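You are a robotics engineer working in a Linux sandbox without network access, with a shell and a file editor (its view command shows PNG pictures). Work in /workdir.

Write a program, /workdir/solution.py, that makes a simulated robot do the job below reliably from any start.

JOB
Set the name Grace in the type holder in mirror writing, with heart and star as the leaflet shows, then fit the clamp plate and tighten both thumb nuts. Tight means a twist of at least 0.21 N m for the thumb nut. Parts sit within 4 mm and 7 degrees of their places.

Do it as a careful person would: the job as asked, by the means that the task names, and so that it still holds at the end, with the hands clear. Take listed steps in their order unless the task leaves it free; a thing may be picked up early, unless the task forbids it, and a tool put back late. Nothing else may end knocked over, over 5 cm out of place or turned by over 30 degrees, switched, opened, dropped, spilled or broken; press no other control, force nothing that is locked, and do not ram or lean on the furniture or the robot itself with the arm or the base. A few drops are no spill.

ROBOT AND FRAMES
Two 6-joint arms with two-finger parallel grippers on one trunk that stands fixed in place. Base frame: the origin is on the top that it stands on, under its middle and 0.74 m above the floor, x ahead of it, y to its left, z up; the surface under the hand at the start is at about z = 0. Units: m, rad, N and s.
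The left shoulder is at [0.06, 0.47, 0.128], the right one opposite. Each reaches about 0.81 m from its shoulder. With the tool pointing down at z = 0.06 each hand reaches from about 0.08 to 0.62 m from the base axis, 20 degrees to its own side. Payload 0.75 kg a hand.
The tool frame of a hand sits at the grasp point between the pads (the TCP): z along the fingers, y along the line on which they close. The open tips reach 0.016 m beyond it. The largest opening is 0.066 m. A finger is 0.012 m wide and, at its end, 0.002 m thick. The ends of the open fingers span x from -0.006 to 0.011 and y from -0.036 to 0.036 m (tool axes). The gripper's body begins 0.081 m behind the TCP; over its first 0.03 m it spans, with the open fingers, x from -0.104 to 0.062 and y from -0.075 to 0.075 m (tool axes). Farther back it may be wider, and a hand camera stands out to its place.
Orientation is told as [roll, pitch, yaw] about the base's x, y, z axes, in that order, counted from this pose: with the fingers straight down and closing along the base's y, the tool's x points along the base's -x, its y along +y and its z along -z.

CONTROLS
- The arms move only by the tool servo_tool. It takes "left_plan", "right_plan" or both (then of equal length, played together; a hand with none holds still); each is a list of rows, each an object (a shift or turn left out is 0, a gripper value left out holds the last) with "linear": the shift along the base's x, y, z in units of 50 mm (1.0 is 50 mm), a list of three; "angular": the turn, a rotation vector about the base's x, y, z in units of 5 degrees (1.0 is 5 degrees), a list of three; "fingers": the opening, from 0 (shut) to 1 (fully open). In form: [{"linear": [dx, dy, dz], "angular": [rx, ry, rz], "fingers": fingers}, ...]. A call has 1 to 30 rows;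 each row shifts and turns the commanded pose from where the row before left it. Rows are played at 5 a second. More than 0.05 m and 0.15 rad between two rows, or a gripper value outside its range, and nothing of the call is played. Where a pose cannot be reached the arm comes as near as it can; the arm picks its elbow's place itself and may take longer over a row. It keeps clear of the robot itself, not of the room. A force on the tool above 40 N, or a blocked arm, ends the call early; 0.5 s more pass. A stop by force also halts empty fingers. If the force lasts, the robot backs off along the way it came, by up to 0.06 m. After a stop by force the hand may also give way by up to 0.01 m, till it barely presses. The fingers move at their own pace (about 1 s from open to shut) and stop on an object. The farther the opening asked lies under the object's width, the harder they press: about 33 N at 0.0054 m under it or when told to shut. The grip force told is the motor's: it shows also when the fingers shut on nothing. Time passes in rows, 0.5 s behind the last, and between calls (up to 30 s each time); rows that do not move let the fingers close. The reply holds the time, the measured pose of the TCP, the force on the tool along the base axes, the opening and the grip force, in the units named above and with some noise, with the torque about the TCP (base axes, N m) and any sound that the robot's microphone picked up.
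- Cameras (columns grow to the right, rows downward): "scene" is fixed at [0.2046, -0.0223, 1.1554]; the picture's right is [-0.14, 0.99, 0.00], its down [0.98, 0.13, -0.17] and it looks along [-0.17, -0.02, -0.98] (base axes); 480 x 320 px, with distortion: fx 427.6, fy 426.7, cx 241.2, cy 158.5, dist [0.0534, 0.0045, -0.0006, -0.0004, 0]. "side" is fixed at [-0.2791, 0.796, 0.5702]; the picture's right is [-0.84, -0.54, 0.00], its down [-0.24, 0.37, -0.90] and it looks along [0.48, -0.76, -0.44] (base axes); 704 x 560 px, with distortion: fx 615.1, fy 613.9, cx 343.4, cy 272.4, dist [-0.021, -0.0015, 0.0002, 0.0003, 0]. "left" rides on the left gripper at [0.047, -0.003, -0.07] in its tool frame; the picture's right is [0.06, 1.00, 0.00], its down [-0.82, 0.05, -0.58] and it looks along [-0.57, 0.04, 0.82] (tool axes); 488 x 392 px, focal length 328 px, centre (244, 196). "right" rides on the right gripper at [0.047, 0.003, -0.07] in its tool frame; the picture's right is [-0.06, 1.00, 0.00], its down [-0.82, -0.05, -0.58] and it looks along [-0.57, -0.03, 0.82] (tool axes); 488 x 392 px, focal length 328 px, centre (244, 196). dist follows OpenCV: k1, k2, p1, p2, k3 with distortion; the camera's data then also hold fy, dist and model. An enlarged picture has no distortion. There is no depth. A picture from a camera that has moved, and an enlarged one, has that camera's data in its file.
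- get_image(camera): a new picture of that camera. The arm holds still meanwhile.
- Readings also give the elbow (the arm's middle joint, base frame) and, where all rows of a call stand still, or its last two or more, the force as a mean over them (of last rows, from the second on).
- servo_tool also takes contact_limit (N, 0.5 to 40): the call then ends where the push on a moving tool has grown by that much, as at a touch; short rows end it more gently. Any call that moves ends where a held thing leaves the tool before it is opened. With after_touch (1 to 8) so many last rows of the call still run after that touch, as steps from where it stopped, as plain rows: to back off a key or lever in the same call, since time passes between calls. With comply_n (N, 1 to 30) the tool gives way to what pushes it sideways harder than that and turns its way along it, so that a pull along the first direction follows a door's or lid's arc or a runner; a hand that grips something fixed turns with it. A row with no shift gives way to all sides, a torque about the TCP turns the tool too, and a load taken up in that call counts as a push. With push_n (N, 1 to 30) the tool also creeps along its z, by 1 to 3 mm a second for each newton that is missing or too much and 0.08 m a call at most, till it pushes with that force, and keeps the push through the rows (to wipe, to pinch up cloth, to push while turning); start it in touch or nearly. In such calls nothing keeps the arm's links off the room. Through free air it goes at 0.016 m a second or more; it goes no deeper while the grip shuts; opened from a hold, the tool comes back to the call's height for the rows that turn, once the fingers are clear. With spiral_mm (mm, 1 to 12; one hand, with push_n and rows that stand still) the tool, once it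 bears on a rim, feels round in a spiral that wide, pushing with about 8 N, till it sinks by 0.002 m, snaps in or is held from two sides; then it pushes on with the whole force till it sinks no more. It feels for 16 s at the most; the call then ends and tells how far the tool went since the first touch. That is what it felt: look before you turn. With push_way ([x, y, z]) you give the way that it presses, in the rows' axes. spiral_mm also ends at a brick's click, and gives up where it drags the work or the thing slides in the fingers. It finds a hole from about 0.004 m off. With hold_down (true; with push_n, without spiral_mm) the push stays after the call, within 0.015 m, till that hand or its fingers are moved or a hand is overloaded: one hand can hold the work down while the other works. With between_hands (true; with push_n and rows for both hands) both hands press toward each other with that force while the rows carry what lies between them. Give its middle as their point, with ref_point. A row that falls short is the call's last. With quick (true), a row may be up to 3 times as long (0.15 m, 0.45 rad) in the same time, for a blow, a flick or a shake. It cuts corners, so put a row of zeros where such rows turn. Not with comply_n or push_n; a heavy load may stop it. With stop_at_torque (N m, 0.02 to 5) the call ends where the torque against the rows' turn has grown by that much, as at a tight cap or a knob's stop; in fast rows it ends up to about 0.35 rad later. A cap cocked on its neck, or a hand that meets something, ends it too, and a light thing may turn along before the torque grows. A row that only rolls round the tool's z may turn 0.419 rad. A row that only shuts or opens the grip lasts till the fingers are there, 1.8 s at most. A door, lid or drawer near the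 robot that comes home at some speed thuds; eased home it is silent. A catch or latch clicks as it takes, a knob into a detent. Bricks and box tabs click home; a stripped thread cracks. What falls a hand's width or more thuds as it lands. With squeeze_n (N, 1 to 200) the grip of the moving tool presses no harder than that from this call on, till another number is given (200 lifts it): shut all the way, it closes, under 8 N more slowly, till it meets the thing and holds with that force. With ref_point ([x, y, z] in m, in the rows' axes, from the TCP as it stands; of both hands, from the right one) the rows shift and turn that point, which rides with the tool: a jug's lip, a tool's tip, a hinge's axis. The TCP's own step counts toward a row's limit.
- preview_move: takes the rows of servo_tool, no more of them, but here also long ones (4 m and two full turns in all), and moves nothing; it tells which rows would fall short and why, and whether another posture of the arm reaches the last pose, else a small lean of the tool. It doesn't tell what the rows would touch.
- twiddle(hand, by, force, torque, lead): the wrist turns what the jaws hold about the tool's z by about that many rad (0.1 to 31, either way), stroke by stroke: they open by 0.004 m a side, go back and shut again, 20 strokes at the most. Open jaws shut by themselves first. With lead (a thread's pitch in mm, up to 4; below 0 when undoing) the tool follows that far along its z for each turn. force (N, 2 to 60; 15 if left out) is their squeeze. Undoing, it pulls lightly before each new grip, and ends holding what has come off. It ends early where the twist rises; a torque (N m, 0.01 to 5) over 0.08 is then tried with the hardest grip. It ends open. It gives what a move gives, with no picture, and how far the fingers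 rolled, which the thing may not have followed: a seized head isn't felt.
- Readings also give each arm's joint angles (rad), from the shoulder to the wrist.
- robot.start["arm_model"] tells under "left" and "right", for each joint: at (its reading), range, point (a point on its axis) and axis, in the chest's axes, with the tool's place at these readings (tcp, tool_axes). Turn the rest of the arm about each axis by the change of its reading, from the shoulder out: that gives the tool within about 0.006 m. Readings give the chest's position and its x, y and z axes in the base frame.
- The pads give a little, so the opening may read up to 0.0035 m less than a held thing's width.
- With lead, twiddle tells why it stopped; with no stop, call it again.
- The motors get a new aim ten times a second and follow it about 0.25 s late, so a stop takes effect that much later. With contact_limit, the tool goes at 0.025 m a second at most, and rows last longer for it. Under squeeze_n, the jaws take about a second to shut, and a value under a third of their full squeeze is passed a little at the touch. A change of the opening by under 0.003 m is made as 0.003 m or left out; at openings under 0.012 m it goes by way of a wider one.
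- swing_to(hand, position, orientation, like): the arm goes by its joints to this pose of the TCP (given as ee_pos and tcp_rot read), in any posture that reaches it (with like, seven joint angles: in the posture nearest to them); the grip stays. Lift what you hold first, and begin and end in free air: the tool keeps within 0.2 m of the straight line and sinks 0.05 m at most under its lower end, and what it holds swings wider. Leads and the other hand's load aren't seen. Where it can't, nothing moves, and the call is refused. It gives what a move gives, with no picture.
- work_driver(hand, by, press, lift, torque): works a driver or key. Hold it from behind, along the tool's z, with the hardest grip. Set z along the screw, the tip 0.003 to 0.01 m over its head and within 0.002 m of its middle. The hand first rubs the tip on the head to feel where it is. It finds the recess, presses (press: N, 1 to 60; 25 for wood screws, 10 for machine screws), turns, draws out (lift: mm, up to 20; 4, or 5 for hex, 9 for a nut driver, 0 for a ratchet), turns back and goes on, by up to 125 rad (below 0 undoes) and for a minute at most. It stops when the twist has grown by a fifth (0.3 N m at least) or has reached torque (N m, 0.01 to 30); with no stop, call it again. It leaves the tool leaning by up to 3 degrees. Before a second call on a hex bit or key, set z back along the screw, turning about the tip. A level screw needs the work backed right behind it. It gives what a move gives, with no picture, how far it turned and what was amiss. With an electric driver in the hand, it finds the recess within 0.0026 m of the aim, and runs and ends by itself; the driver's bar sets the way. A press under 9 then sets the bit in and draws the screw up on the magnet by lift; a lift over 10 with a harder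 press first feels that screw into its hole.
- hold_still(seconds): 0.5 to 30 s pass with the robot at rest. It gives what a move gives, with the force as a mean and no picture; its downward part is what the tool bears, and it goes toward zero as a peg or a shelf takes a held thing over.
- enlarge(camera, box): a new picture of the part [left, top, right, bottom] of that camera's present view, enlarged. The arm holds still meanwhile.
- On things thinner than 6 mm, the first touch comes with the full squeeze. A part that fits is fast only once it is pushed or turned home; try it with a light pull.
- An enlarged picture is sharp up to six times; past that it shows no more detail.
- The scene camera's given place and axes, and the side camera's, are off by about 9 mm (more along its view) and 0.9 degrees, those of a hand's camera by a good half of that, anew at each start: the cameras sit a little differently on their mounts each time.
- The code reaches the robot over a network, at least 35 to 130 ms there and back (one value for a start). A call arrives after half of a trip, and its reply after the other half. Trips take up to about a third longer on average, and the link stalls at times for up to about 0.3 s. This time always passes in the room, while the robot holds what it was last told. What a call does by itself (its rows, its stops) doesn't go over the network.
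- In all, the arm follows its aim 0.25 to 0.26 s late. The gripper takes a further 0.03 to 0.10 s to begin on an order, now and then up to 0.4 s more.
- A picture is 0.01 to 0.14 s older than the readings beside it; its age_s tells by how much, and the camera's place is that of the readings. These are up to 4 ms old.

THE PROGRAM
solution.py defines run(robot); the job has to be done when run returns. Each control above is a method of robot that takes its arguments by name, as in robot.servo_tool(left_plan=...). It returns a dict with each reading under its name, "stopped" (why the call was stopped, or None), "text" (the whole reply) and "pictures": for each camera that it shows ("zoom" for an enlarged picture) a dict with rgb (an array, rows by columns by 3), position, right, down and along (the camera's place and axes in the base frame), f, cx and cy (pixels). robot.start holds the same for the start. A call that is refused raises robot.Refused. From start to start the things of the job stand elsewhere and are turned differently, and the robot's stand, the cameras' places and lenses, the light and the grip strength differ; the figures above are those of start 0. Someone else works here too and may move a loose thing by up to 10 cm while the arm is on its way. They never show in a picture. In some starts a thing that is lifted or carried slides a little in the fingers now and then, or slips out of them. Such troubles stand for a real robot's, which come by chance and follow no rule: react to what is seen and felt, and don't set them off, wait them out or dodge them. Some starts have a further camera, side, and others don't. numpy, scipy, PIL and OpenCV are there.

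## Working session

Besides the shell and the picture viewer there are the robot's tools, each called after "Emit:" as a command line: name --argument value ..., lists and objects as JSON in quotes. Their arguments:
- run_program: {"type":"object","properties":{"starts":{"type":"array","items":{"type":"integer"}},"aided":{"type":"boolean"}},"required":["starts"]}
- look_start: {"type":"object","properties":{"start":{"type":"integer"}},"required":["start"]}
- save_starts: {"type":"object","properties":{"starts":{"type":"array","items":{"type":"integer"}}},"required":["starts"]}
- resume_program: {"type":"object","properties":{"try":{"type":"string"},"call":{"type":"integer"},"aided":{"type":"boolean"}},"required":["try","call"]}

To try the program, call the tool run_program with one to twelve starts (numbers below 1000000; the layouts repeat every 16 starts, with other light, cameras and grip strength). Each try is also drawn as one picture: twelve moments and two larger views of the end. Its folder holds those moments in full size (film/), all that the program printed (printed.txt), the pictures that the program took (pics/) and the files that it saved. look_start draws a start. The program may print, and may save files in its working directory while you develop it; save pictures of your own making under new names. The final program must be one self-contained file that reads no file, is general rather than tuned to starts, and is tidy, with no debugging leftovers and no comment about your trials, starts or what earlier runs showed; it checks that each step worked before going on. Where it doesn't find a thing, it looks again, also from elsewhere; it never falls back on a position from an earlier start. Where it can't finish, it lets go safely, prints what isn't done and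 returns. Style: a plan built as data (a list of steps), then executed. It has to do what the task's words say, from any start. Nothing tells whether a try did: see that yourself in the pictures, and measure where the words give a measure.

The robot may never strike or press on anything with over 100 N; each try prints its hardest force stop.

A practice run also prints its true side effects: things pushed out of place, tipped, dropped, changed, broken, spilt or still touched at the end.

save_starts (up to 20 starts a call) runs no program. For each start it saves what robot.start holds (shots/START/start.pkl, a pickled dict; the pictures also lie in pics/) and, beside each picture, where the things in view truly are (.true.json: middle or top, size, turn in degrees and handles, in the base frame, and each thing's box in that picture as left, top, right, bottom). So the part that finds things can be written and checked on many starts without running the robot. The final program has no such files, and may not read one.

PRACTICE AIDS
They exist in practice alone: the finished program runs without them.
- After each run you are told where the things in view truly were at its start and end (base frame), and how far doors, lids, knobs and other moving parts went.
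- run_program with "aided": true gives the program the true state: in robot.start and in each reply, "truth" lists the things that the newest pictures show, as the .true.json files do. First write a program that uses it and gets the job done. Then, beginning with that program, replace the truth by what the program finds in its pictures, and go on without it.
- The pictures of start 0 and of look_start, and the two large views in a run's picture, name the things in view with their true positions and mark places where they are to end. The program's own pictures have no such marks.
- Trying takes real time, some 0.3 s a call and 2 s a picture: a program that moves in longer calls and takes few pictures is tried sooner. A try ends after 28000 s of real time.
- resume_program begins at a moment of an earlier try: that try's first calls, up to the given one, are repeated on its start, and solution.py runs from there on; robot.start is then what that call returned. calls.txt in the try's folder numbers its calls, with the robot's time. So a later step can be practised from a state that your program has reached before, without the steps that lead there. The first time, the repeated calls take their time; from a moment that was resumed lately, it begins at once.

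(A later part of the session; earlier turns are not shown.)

View /workdir/tmp/b.png

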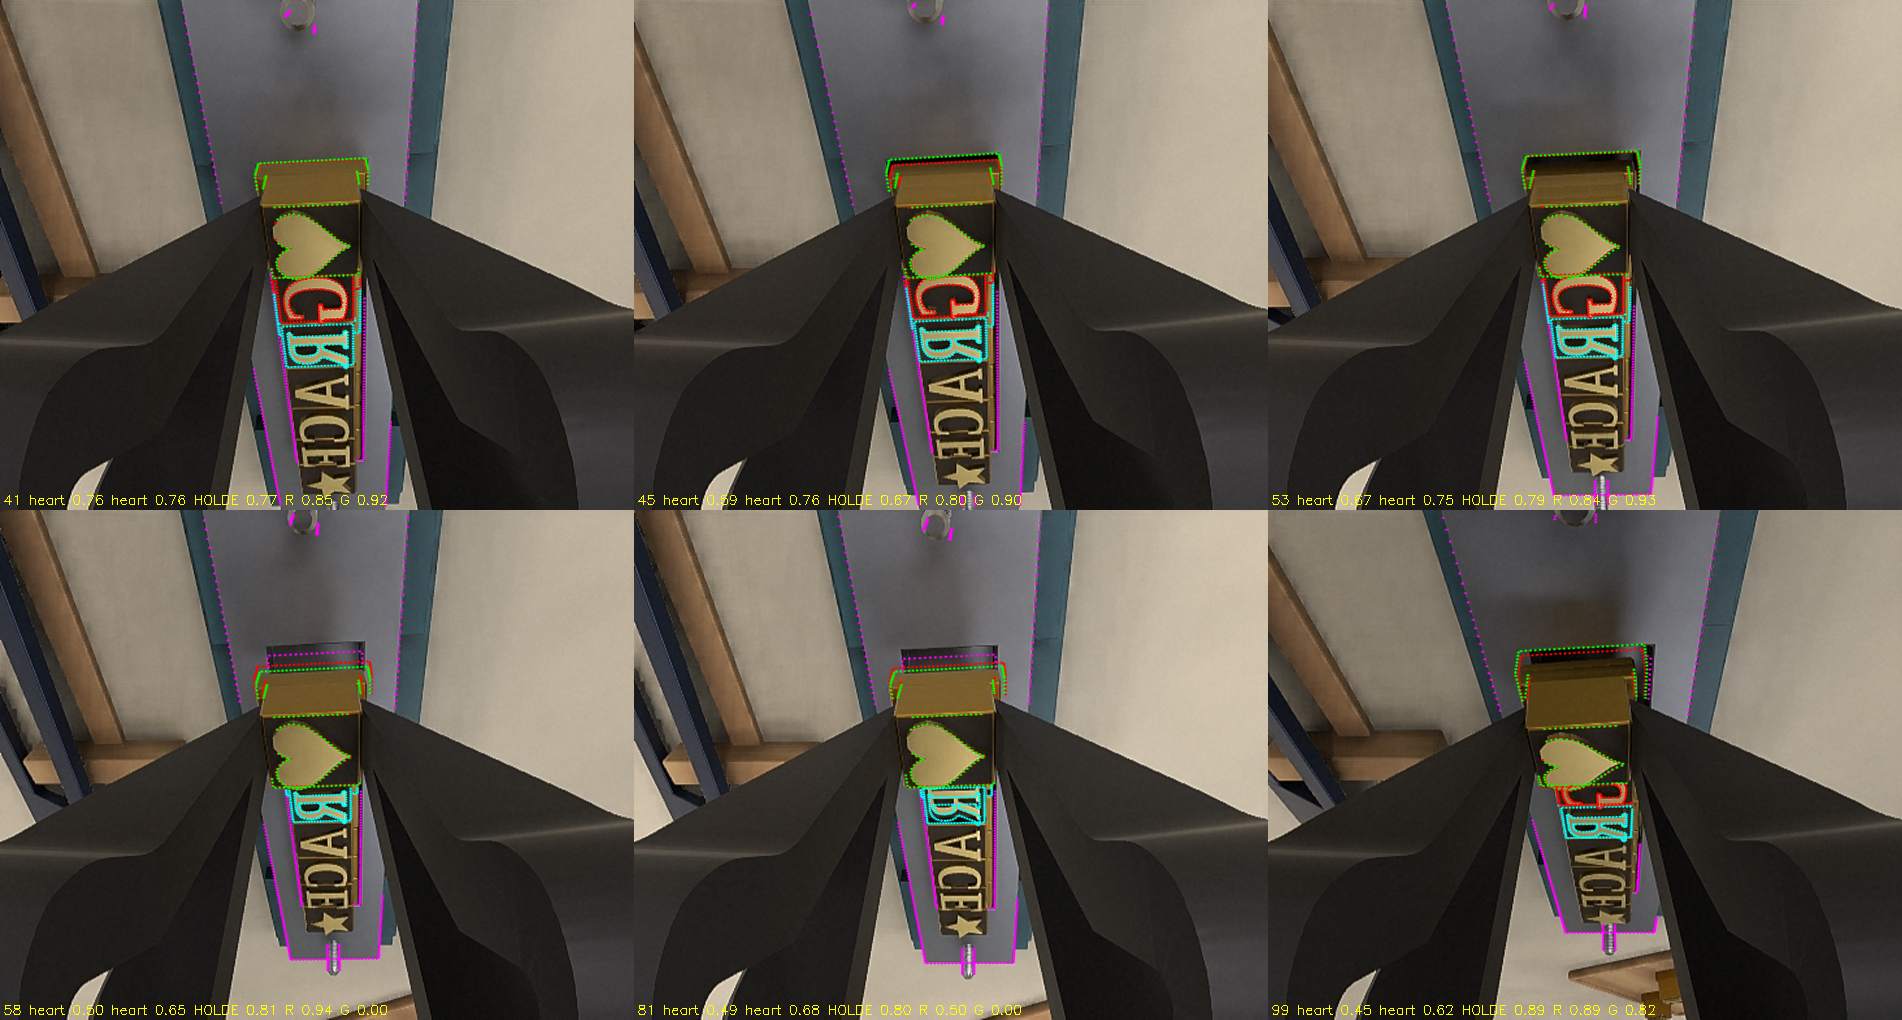

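View /workdir/tmp/a.png

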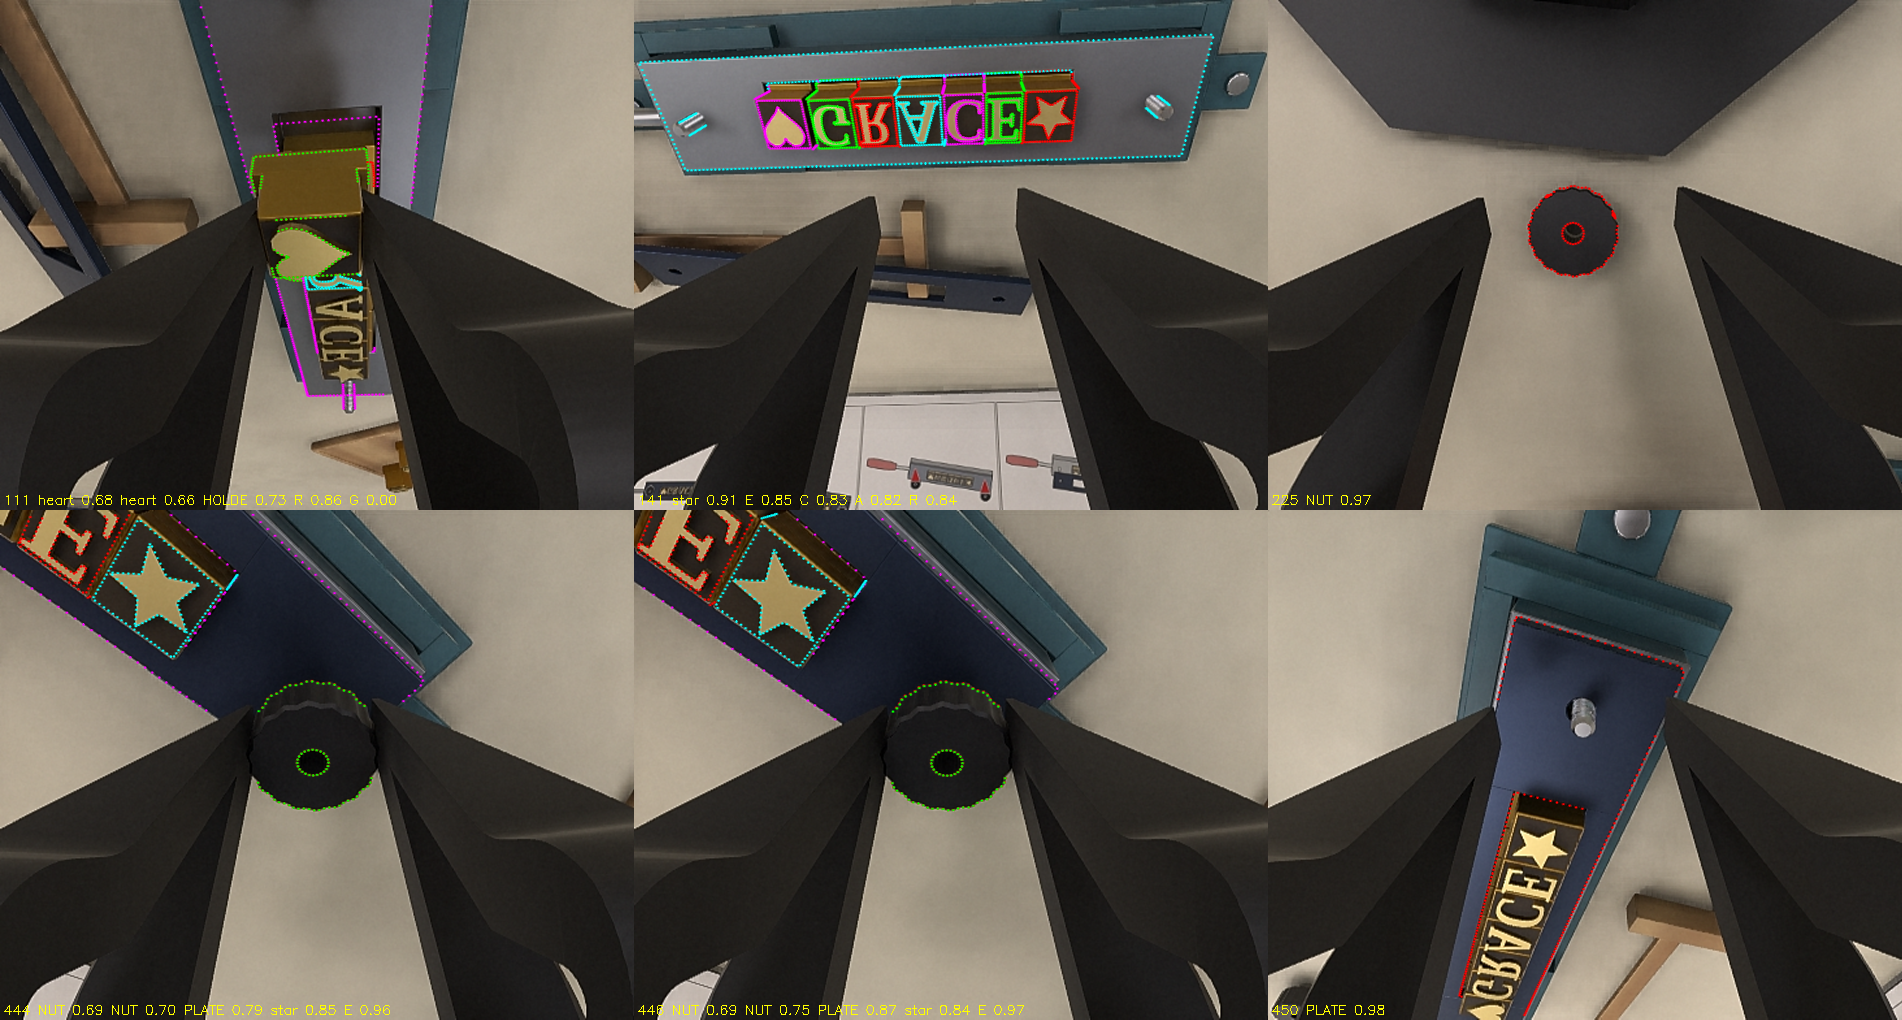

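```bash
cd /workdir; wc -l src/*.py; cat src/80_job.py
```

```text
   83 src/10_geometry.py
   86 src/20_shapes.py
  167 src/30_vision.py
  111 src/40_parts.py
   77 src/50_map.py
  192 src/60_arm.py
  139 src/70_survey.py
  471 src/80_job.py
 1326 total


# ------------------------------------------------------------------ handling things

ROW = ["star", "E", "C", "A", "R", "G", "heart"]
STUDS = {"far nut": -STUD_OFFSET, "near nut": STUD_OFFSET}
SHAPES = {**TYPES, "holder": HOLDER, "plate": PLATE, **dict.fromkeys(STUDS, NUT)}
HALF_TURN = spin(Z, math.pi)
TRAVEL_LEVEL = 58 * MM

# How a thing is taken: its width and height, the fingers' opening, the height of their tips, the place of its middle
# along the tool's x, and the turns about its own z at which it is the same to the fingers.
Grip = namedtuple("Grip", "width height opening tips ahead turns")
GRIPS = {
    **dict.fromkeys(TYPES, Grip(TYPE_BODY, TYPE_HEIGHT, 40 * MM, 11.5 * MM, MM, [np.eye(4), HALF_TURN])),
    **dict.fromkeys(STUDS, Grip(2 * NUT_RADIUS, NUT_HEIGHT, 44 * MM, 3 * MM, 0.5 * MM,
                                [spin(Z, k * 20 * DEG) for k in range(18)])),
    "plate": Grip(PLATE_SIZE[1], PLATE_HEIGHT, 54 * MM, 0.5 * MM, 2 * MM, [np.eye(4), HALF_TURN]),
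}

# Where the table is looked at from: a camera, and the bearing of the arms, counted toward the middle.
OUTLOOKS = [("scene", -45), ("scene", -80), ("right", 20), ("right", 60), ("right", 100), ("left", 50), ("left", 90)]


def grasp_of(name, lean=0.0):
    """The tool's pose in the frame of a thing that it takes, leaning about the line on which the fingers close."""
    grip = GRIPS[name]
    middle = shift(z=(grip.tips + grip.height) / 2)
    upright = DOWN @ shift(x=-grip.ahead, z=-FINGER_TIP - grip.tips)
    return shift(z=4 * MM * abs(lean)) @ middle @ spin(Y, lean) @ invert(middle) @ upright


def within(miss, xyz, rpy):
    return (abs(miss) <= np.sqrt(np.diag(spread(xyz, rpy)))).all()


class Hands:
    """Finds, takes, carries and puts down things. `known` are those whose place on the map is believed,
    `placed` those that are in the holder."""

    def __init__(self, robot):
        self.robot, self.world = robot, Map()
        self.arms = self.left, self.right = [Arm(robot, self.world, side) for side in ("left", "right")]
        self.world.enter(("scene", "mount"), spread(12, 0.9))
        self.known, self.placed, self.room = set(), [], 0.0

    # -------------------------------------------------------------- seeing

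    def survey(self, *names):
        """Look over the table, from one place after another, till these things are known."""
        for camera, bearing in OUTLOOKS:
            if self.known.issuperset(names):
                return
            for arm in self.arms:
                self.park(arm, bearing * DEG, 0.2)
            if camera == "scene":
                view = View(self.robot.get_image(camera=camera)["pictures"][camera])
                sight = Sight(view, camera, view.told, {"mount": np.eye(6)}, np.eye(4))
            else:
                sight = getattr(self, camera).look()
            pose = self.world.camera(sight)
            self.take_in(Chart(enlargements(self.robot, camera, sight.view, pose), pose), sight)
        if not self.known.issuperset(names):
            raise Trouble("cannot find " + ", ".join(sorted(set(names) - self.known)))

    def take_in(self, chart, sight):
        """Enter in the map what the chart shows of the things that are not known."""
        poses = self.world.poses
        nuts = [nut for nut in chart.nuts()
                if all(math.dist(nut[:3, 3], poses[name][:3, 3]) > 25 * MM for name in self.known & set(STUDS))]
        found = {**chart.types(), **dict(zip(["holder"], chart.holders())), **dict(zip(["plate"], chart.plates())),
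                 **dict(zip([name for name in STUDS if name not in self.known], nuts))}
        if sight.sensor == "scene":
            found["spot"], self.room = chart.free_spot([arm.shoulder for arm in self.arms])
            self.known.discard("spot")
        for name in sorted(set(found) - self.known):
            doubt = spread((0, 0, 5), (14, 3, 0)) if name == "plate" else spread((0, 0, 0.3), (0.1, 0.1, 0))
            self.world.sighted(name, sight, found[name], doubt)
            self.known.add(name)

    def screens(self, arm, sight, name):
        """The things that may hide part of the named one."""
        eye = invert(self.world.camera(sight))
        others = [(SHAPES[other], eye @ self.world.poses[other]) for other in ["holder"] + self.placed if other != name]
        if arm.load:
            others.append((SHAPES[arm.load], invert(arm.mount) @ arm.hold))
        return others

    def see(self, arm, sight, name):
        """Find the thing in this picture and enter that in the map. Tells whether it was there."""
        guess, doubt, _ = self.world.expect(name, sight)
        screens = self.screens(arm, sight, name)
        found = locate(SHAPES[name], sight.view, guess, doubt, screens)
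        if found.share < 0.55 or found.count < 20:
            return False
        if name in TYPES and doubt[0, 0] + doubt[1, 1] > (4 * MM) ** 2:
            if any(fit(other, sight.view, guess, doubt, screens, start=found.pose).share > found.share + 0.04
                   for other in TYPES.values()):
                return False
        self.world.learn(name, sight, found)
        return True

    def see_load(self, arm, sight):
        """Find how the load sits between the fingers. Tells whether it is there."""
        guess, best = invert(arm.mount) @ arm.hold, None
        for slack in (0.4, 2.5):
            doubt = spread(np.multiply((1, 0.5, 1), slack), (1, 2 * slack + 1, 1))
            found = locate(SHAPES[arm.load], sight.view, guess, doubt)
            best = found if best is None or found.share > best.share + 0.05 else best
            if best.share > 0.8:
                break
        if best.share > 0.55:
            arm.hold = arm.mount @ best.pose
        return best.share > 0.55

    def watch(self, arm, marks):
        """Take a picture and find the load and the marks in it. At least one of the marks has to show."""
        sight = arm.look()
        if arm.load and not self.see_load(arm, sight):
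            raise Trouble(f"{arm.load} is not seen in the hand")
        for slack in (0, 3):
            self.world.loosen((arm.side, "local"), spread(slack, slack / 6))
            if any([self.see(arm, sight, name) for name in marks]) or not marks:
                return
        if marks[0] not in self.placed:
            self.known.discard(marks[0])
        raise Trouble(f"{marks[0]} is not where it was")

    # -------------------------------------------------------------- moving

    def route(self, arm, pose):
        """The way to a pose of the tool: up, inward, round the shoulder, outward and down."""
        hanging = abs(arm.hold[2, 3]) + 0.1 * SHAPES[arm.load].radius if arm.load else FINGER_TIP
        start, end = (arm.polar(shift(z=max(0, TRAVEL_LEVEL + hanging - at[2, 3])) @ at) for at in (arm.pose, pose))
        trunk = arm.polar(np.eye(4))[1]
        crossing = (start[1] - trunk) * (end[1] - trunk) < 0
        between = []
        if crossing or abs(end[1] - start[1]) > 25 * DEG:
            radius = np.clip(min(start[0], end[0]), 0.2, 0.27 if crossing else REACH)
            between = [np.r_[radius, at[1], max(start[2], end[2]), at[3:]] for at in (start, end)]
        return [arm.from_polar(polar) for polar in (start, *between, end)] + [pose]

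    def travel(self, arm, pose, opening=None):
        arm.move(*self.route(arm, pose), opening=opening)

    def park(self, arm, bearing=50 * DEG, height=0.12):
        """Draw the hand in to its shoulder, at a bearing that is counted toward the middle."""
        inward = -np.sign(arm.shoulder[1])
        pose = arm.from_polar(np.array([0.21, inward * bearing, height, 0, 0, 0]))
        if math.dist(pose[:3, 3], arm.pose[:3, 3]) > 20 * MM:
            self.travel(arm, pose)

    def go(self, arm, anchor, goal, marks, **options):
        """Move the load, or the empty tool, to a pose in the anchor's frame, and look. Gives the miss."""
        arm.move(self.world.poses[anchor] @ goal @ invert(arm.hold), **{"pace": SLOW, **options})
        self.watch(arm, marks)
        return gap(goal, invert(self.world.poses[anchor]) @ arm.pose @ arm.hold)

    def steer(self, arm, anchor, goal, marks, xyz, rpy):
        """Go there and correct, till the miss is within so many millimetres and degrees or hardly more."""
        for tries in range(7):
            miss = self.go(arm, anchor, goal, marks)
            if within(miss / (1 + 0.25 * tries), xyz, rpy):
                return
        raise Trouble(f"the {arm.side} hand does not come to rest over {anchor}")

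    def easiest(self, arm, poses):
        """The index of the tool pose, among those in reach, that is easiest on the wrist; None without any."""
        easy = -np.sign(arm.shoulder[1]) * 45 * DEG
        for index in sorted(range(len(poses)), key=lambda index: abs(arm.polar(poses[index])[5] - easy)):
            if arm.reaches(*self.route(arm, poses[index])):
                return index
        return None

    # -------------------------------------------------------------- taking and putting down

    def approach(self, arm, name, grasp, marks):
        """Bring the open fingers round a thing, with the tool at `grasp` in its frame."""
        world, grip = self.world, GRIPS[name]
        clear = grip.height - grip.tips + 5 * MM
        looks = [(20 * MM, 110 * MM)] * (arm.doubt(name, world.poses[name] @ grasp) > 8 * MM) + [(0, 45 * MM)]
        for back, height in looks:
            self.travel(arm, world.poses[name] @ shift(z=clear + height) @ grasp @ shift(x=back), grip.opening)
            self.watch(arm, marks)
        uphill = world.poses[name][2, 1]
        grasp = shift(0, 5 * MM * uphill, 2.5 * MM * abs(uphill)) @ grasp
        self.steer(arm, name, shift(z=clear) @ grasp, marks, (2, 2, 3), 2)
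        self.steer(arm, name, grasp, marks, 1.2, 1.5)

    def close_on(self, arm, name):
        """Shut the fingers. Tells whether they stopped at the thing's width; if not, they open again."""
        arm.grip(0)
        held = -4.5 * MM < arm.opening - GRIPS[name].width < 1.5 * MM
        if not held:
            arm.grip(GRIPS[name].opening)
        return held

    def pick(self, arm, name, turns, leans):
        """Take a thing in one of these ways. Tells whether any of them was in reach."""
        for lean in leans:
            grasps = [turn @ grasp_of(name, lean * DEG) for turn in turns]
            index = self.easiest(arm, [self.world.poses[name] @ grasp for grasp in grasps])
            if index is not None:
                break
        else:
            return False
        self.approach(arm, name, grasps[index], [name])
        hold = invert(arm.pose) @ self.world.poses[name]
        if not self.close_on(arm, name):
            raise Trouble(f"the fingers did not close on {name}")
        arm.load, arm.hold = name, shift(y=-hold[1, 3]) @ hold
        arm.move(shift(z=10 * MM) @ arm.pose, pace=SLOW)
        self.watch(arm, [])
        return True

    def release(self, arm, pose, doubt):
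        """Let go of the load, which is then expected at this pose, and lift the hand."""
        name = arm.load
        arm.grip(GRIPS[name].width + 11 * MM)
        arm.load, arm.hold = None, np.eye(4)
        self.world.put(name, pose, doubt)
        arm.move(shift(z=30 * MM) @ arm.pose, pace=2 * SLOW)

    def put_down(self, arm):
        """Stand the load on the free spot, turned as it will be in the holder, and draw the hand back."""
        name = arm.load
        if self.room < SHAPES[name].radius + 12 * MM:
            raise Trouble(f"there is no room to put {name} down")
        spots = [self.world.poses["spot"] @ turn for turn in GRIPS[name].turns]
        spots = spots[:1] if name in TYPES and self.easiest(arm, [spots[0] @ invert(arm.hold)]) == 0 else spots
        spot = spots[self.easiest(arm, [spot @ invert(arm.hold) for spot in spots]) or 0]
        self.travel(arm, shift(z=12 * MM) @ spot @ invert(arm.hold))
        self.watch(arm, [])
        for depth in np.array([3, 7, 11]) * MM:
            arm.move(shift(z=-depth) @ spot @ invert(arm.hold), pace=SLOW, touching=True)
            x, y, z = (arm.pose @ arm.hold)[:3, 3]
            if z > 2.5 * MM - depth:
                break
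        self.release(arm, level((x, y, 0), yaw_of(spot)), spread((3, 3, 0.2), (0.1, 0.1, 3)))
        self.park(arm)

    def fetch(self, name):
        """Get a thing into the right hand, held as it is to be fitted. What that hand cannot take so
        goes to the free spot first."""
        turns = GRIPS[name].turns
        fitting = [HALF_TURN] if name in TYPES else turns, (0, -20, 20) if name == "plate" else (0,)
        if self.left.load:
            self.put_down(self.left)
        if self.right.load == name:
            return
        self.survey(name, "holder", "spot")
        self.park(self.left)
        if self.pick(self.right, name, *fitting):
            return
        self.park(self.right)
        for leans in ((0,), (22, -22, 30)):
            for arm in self.arms:
                if self.pick(arm, name, turns, leans):
                    self.put_down(arm)
                    if self.pick(self.right, name, *fitting):
                        return
                    raise Trouble(f"{name} is out of reach where it was put")
        self.known.discard(name)
        raise Trouble(f"{name} is out of reach")

    def recover(self):
        """After trouble: find out what the hands still hold, and lift them."""
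        for arm in self.arms:
            if arm.load and arm.opening < GRIPS[arm.load].width - 5 * MM:
                self.known.discard(arm.load)
                arm.load, arm.hold = None, np.eye(4)
            if not arm.load:
                arm.grip(max(arm.opening, 40 * MM))
            arm.move(shift(z=np.clip(0.09 - arm.pose[2, 3], 0, 30 * MM)) @ arm.pose, pace=2 * SLOW)


# ------------------------------------------------------------------ the job

# Where a part is aimed at one try after another, in parts of its play.
NUDGES = [(0, 0), (0, 0), (1, 0), (-1, 0), (0, -1), (0, 1), (0, 0), (1, -1), (-1, 1), (-1, -1), (1, 1), (0, 0)]

# The fingertips' height over the holder while they turn a nut, one stroke, and the least turn that brings a nut down.
TURNING_LEVEL, STROKE, LEAST_TURN = 10.5 * MM, 160 * DEG, 3 * 360 * DEG
SNUG, TIGHT = 0.1, 0.31
# A nut is set on its stud with the hand turned by this much, so that the camera has the row in view.
ASKEW = 45 * DEG


class Job(Hands):
    def __init__(self, robot):
        super().__init__(robot)
        self.turned = {}

    def prepare(self, _):
        for bearing in (-45, -70, -20):
            for arm in self.arms:
                self.park(arm, bearing * DEG, 0.2)
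            if all([arm.calibrate() for arm in self.arms]):
                return
        raise Trouble("the hand cameras do not show the fingers")

    def in_holder(self, name):
        return invert(self.world.poses["holder"]) @ self.world.poses[name]

    def facing(self, goal):
        """The goal for the load, turned so that the camera is on the side of the handle."""
        arm = self.right
        return max((goal @ turn for turn in GRIPS[arm.load].turns), key=lambda pose: (pose @ invert(arm.hold))[0, 0])

    def hover(self, goal, marks):
        """Carry the load to a pose over the holder, and look."""
        self.survey("holder")
        self.travel(self.right, self.world.poses["holder"] @ goal @ invert(self.right.hold))
        self.watch(self.right, marks)

    def enter(self, entry, marks, play, depth):
        """Lower the load by `depth` from the pose at which it meets its rim or stud, till it gets past that."""
        arm = self.right
        for nudge in NUDGES:
            aim = shift(*np.multiply(nudge, play) * MM) @ entry
            self.steer(arm, "holder", shift(z=2 * MM) @ aim, marks, (*np.maximum(play, 0.6), 1.2), (1.5, 1.5, 0.8))
            miss = self.go(arm, "holder", shift(z=-depth) @ aim, marks, pace=SLOW / 2, touching=True)
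            if miss[2] < 0.55 * depth:
                return
        raise Trouble(f"{arm.load} does not go in")

    def check(self, name, goal, marks, xyz, rpy):
        """See that a part that was let go of sits where it should."""
        self.watch(self.right, marks)
        self.watch(self.right, [name])
        if not within(gap(goal, self.in_holder(name)), xyz, rpy):
            raise Trouble(f"{name} does not sit right")
        self.placed.append(name)

    def set_type(self, name):
        """Lower a type into the slot and slide it up to the one before it."""
        arm, before = self.right, self.placed[-1:]
        end = max([self.in_holder(other)[0, 3] + TYPES[other].width / 2 for other in before], default=-SLOT_SIZE[0] / 2)
        goal, marks = shift(end + TYPES[name].width / 2, 0, -SLOT_DEPTH), ["holder"] + self.placed[-2:]
        spare, play = (0.7 * MM, 0.5) if name == ROW[-1] else (3 * MM, 1.2)
        entry = shift(spare, 0, SLOT_DEPTH) @ goal
        self.fetch(name)
        self.hover(shift(7 * MM, 0, 26 * MM) @ entry, marks)
        self.steer(arm, "holder", shift(6 * MM, 0, 21 * MM) @ entry, marks, (2, 3, 4), 2)
        self.steer(arm, "holder", shift(4 * MM, 0, 7 * MM) @ entry, marks, 2, 2)
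        self.enter(entry, marks, (play, 0.4), 5 * MM)
        self.go(arm, "holder", shift(z=-SLOT_DEPTH - MM) @ entry, marks, pace=SLOW / 2, touching=True)
        miss = self.go(arm, "holder", shift(-3 * MM, 1.5 * MM) @ goal, marks, pace=SLOW / 3, touching=True)
        pose = self.world.poses["holder"] @ shift(miss[0] - 3 * MM, miss[1] + 1.5 * MM) @ goal
        self.release(arm, pose, spread((0.7, 0.7, 1), 1.5))
        self.check(name, goal, marks, (2.5, 2, 3.5), 5)

    def fit_plate(self, name):
        """See from the side where the studs stand beside the row, then lower the plate over both."""
        arm, marks = self.right, ROW[:5]
        if not arm.load:
            self.world.loosen("holder", spread((1.5, 0, 0.5), 0))
            for x in (-15 * MM, 15 * MM):
                self.hover(shift(x, 0, 120 * MM) @ spin(Z, 90 * DEG) @ DOWN, ROW + ["holder"])
        self.fetch(name)
        goal = self.facing(np.eye(4))
        self.hover(shift(z=35 * MM) @ goal, marks)
        self.steer(arm, "holder", shift(z=STUD_HEIGHT + 6 * MM) @ goal, marks, 2, 1)
        self.enter(shift(z=STUD_HEIGHT) @ goal, marks, (0.7, 0.6), 3.5 * MM)
        for y in np.array([1.5, 1, 0, 2, -1]) * MM:
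            if self.go(arm, "holder", shift(0, y, 7 * MM) @ goal, marks, pace=SLOW / 2, touching=True)[2] < 3 * MM:
                break
        else:
            raise Trouble("the plate does not go over the types")
        self.go(arm, "holder", shift(0, MM, MM) @ goal, marks, pace=SLOW / 2, touching=True)
        self.release(arm, self.world.poses["holder"] @ goal, spread((0.7, 0.7, 1.5), 0.7))
        self.check(name, goal, marks, (2.5, 2.5, 3.8), 2.5)

    def start_nut(self, name, marks):
        """Set a nut on its stud and give it a first stroke."""
        arm = self.right
        self.fetch(name)
        entry = shift(STUDS[name], 0, STUD_HEIGHT) @ spin(Z, -ASKEW) @ self.facing(np.eye(4))
        self.hover(shift(45 * MM, 0, 25 * MM) @ entry, marks)
        self.steer(arm, "holder", shift(z=8 * MM) @ entry, marks, 2, 2)
        self.enter(entry, marks, (0.6, 0.6), 3.5 * MM)
        arm.load, arm.hold, self.turned[name] = None, np.eye(4), 0.0
        self.world.put(name, self.world.poses["holder"] @ shift(z=-7 * MM) @ entry, spread((0.5, 0.5, 3), 1))
        self.placed.append(name)
        self.stroke(name, SNUG, ASKEW)

    def stroke(self, name, torque, begun=0.0):
        """Turn the gripped nut, briskly while it runs free and in small steps once it bears, then open the fingers
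        and turn them back. Tells whether the nut is down and has taken the torque."""
        arm, felt, bears = self.right, [0.0] * 8, False
        start = arm.aim[5] - begun
        arm.roll(8 * DEG)
        if arm.torque < SNUG:
            arm.roll(start + STROKE - arm.aim[5], stop_at_torque=SNUG)
        while arm.aim[5] < start + STROKE - DEG and not bears:
            arm.roll(np.clip((torque - arm.torque) / 0.02, 2, 8) * DEG)
            felt.append(arm.torque)
            bears = np.mean(felt[-3:]) >= torque or np.mean(felt[-8:]) >= 0.83 * torque
        cocked = bears and self.turned[name] < LEAST_TURN
        if cocked:
            arm.roll(start - arm.aim[5] - 40 * DEG)
        self.turned[name] += arm.aim[5] - start
        arm.grip(GRIPS[name].width + 11 * MM)
        self.see(arm, arm.look(), "plate")
        arm.roll(start - arm.aim[5], quick=True)
        return bears and not cocked

    def turn_nut(self, name, torque):
        """Screw a nut down till it takes this torque."""
        arm, marks = self.right, ["plate"] + (ROW[:2] if STUDS[name] < 0 else ROW[-2:])
        axis = shift(STUDS[name], 0, TURNING_LEVEL + FINGER_TIP) @ HALF_TURN @ DOWN
        if name not in self.placed:
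            self.start_nut(name, marks)
        else:
            self.hover(shift(40 * MM, 0, 40 * MM) @ axis, marks)
            self.steer(arm, "holder", shift(z=22 * MM) @ axis, marks, (2, 2, 3), 2)
        for _ in range(24):
            self.steer(arm, "holder", axis @ invert(arm.wrist), marks, (1, 1, 1.8), (1.2, 1.2, 5))
            if not self.close_on(arm, name):
                self.placed.remove(name)
                self.known.discard(name)
                raise Trouble(f"{name} is not on its stud")
            if self.stroke(name, torque):
                arm.move(shift(z=30 * MM) @ arm.pose, pace=2 * SLOW)
                return
        raise Trouble(f"{name} does not get tight")

    def screw_on(self, name):
        self.turn_nut(name, SNUG)

    def tighten(self, name):
        self.turn_nut(name, TIGHT)

    def leave(self, _):
        """Put down whatever is held and draw the hands back."""
        for arm in self.arms:
            if arm.load:
                self.put_down(arm)
            self.park(arm, height=0.2)


TRIES = 5
PLAN = [
    ("find the hand cameras' places", Job.prepare, None),
    *((f"set the type {name}", Job.set_type, name) for name in ROW),
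    ("fit the clamp plate", Job.fit_plate, "plate"),
    *((f"screw on the {name}", Job.screw_on, name) for name in STUDS),
    *((f"tighten the {name}", Job.tighten, name) for name in STUDS),
]


def attempt(job, words, action, name):
    """Do one step, and try again after trouble. Tells whether it was done."""
    for tries in range(TRIES):
        try:
            if tries:
                job.recover()
            action(job, name)
            return True
        except (Trouble, job.robot.Refused) as trouble:
            print(f"{words}: {trouble}")
    return False


def run(robot):
    job, steps = Job(robot), list(PLAN)
    while steps and attempt(job, *steps[0]):
        steps.pop(0)
    if not attempt(job, "clear the hands", Job.leave, None):
        steps.append(("clear the hands",))
    print("Not done: " + "; ".join(step[0] for step in steps) if steps else "Done.")
```

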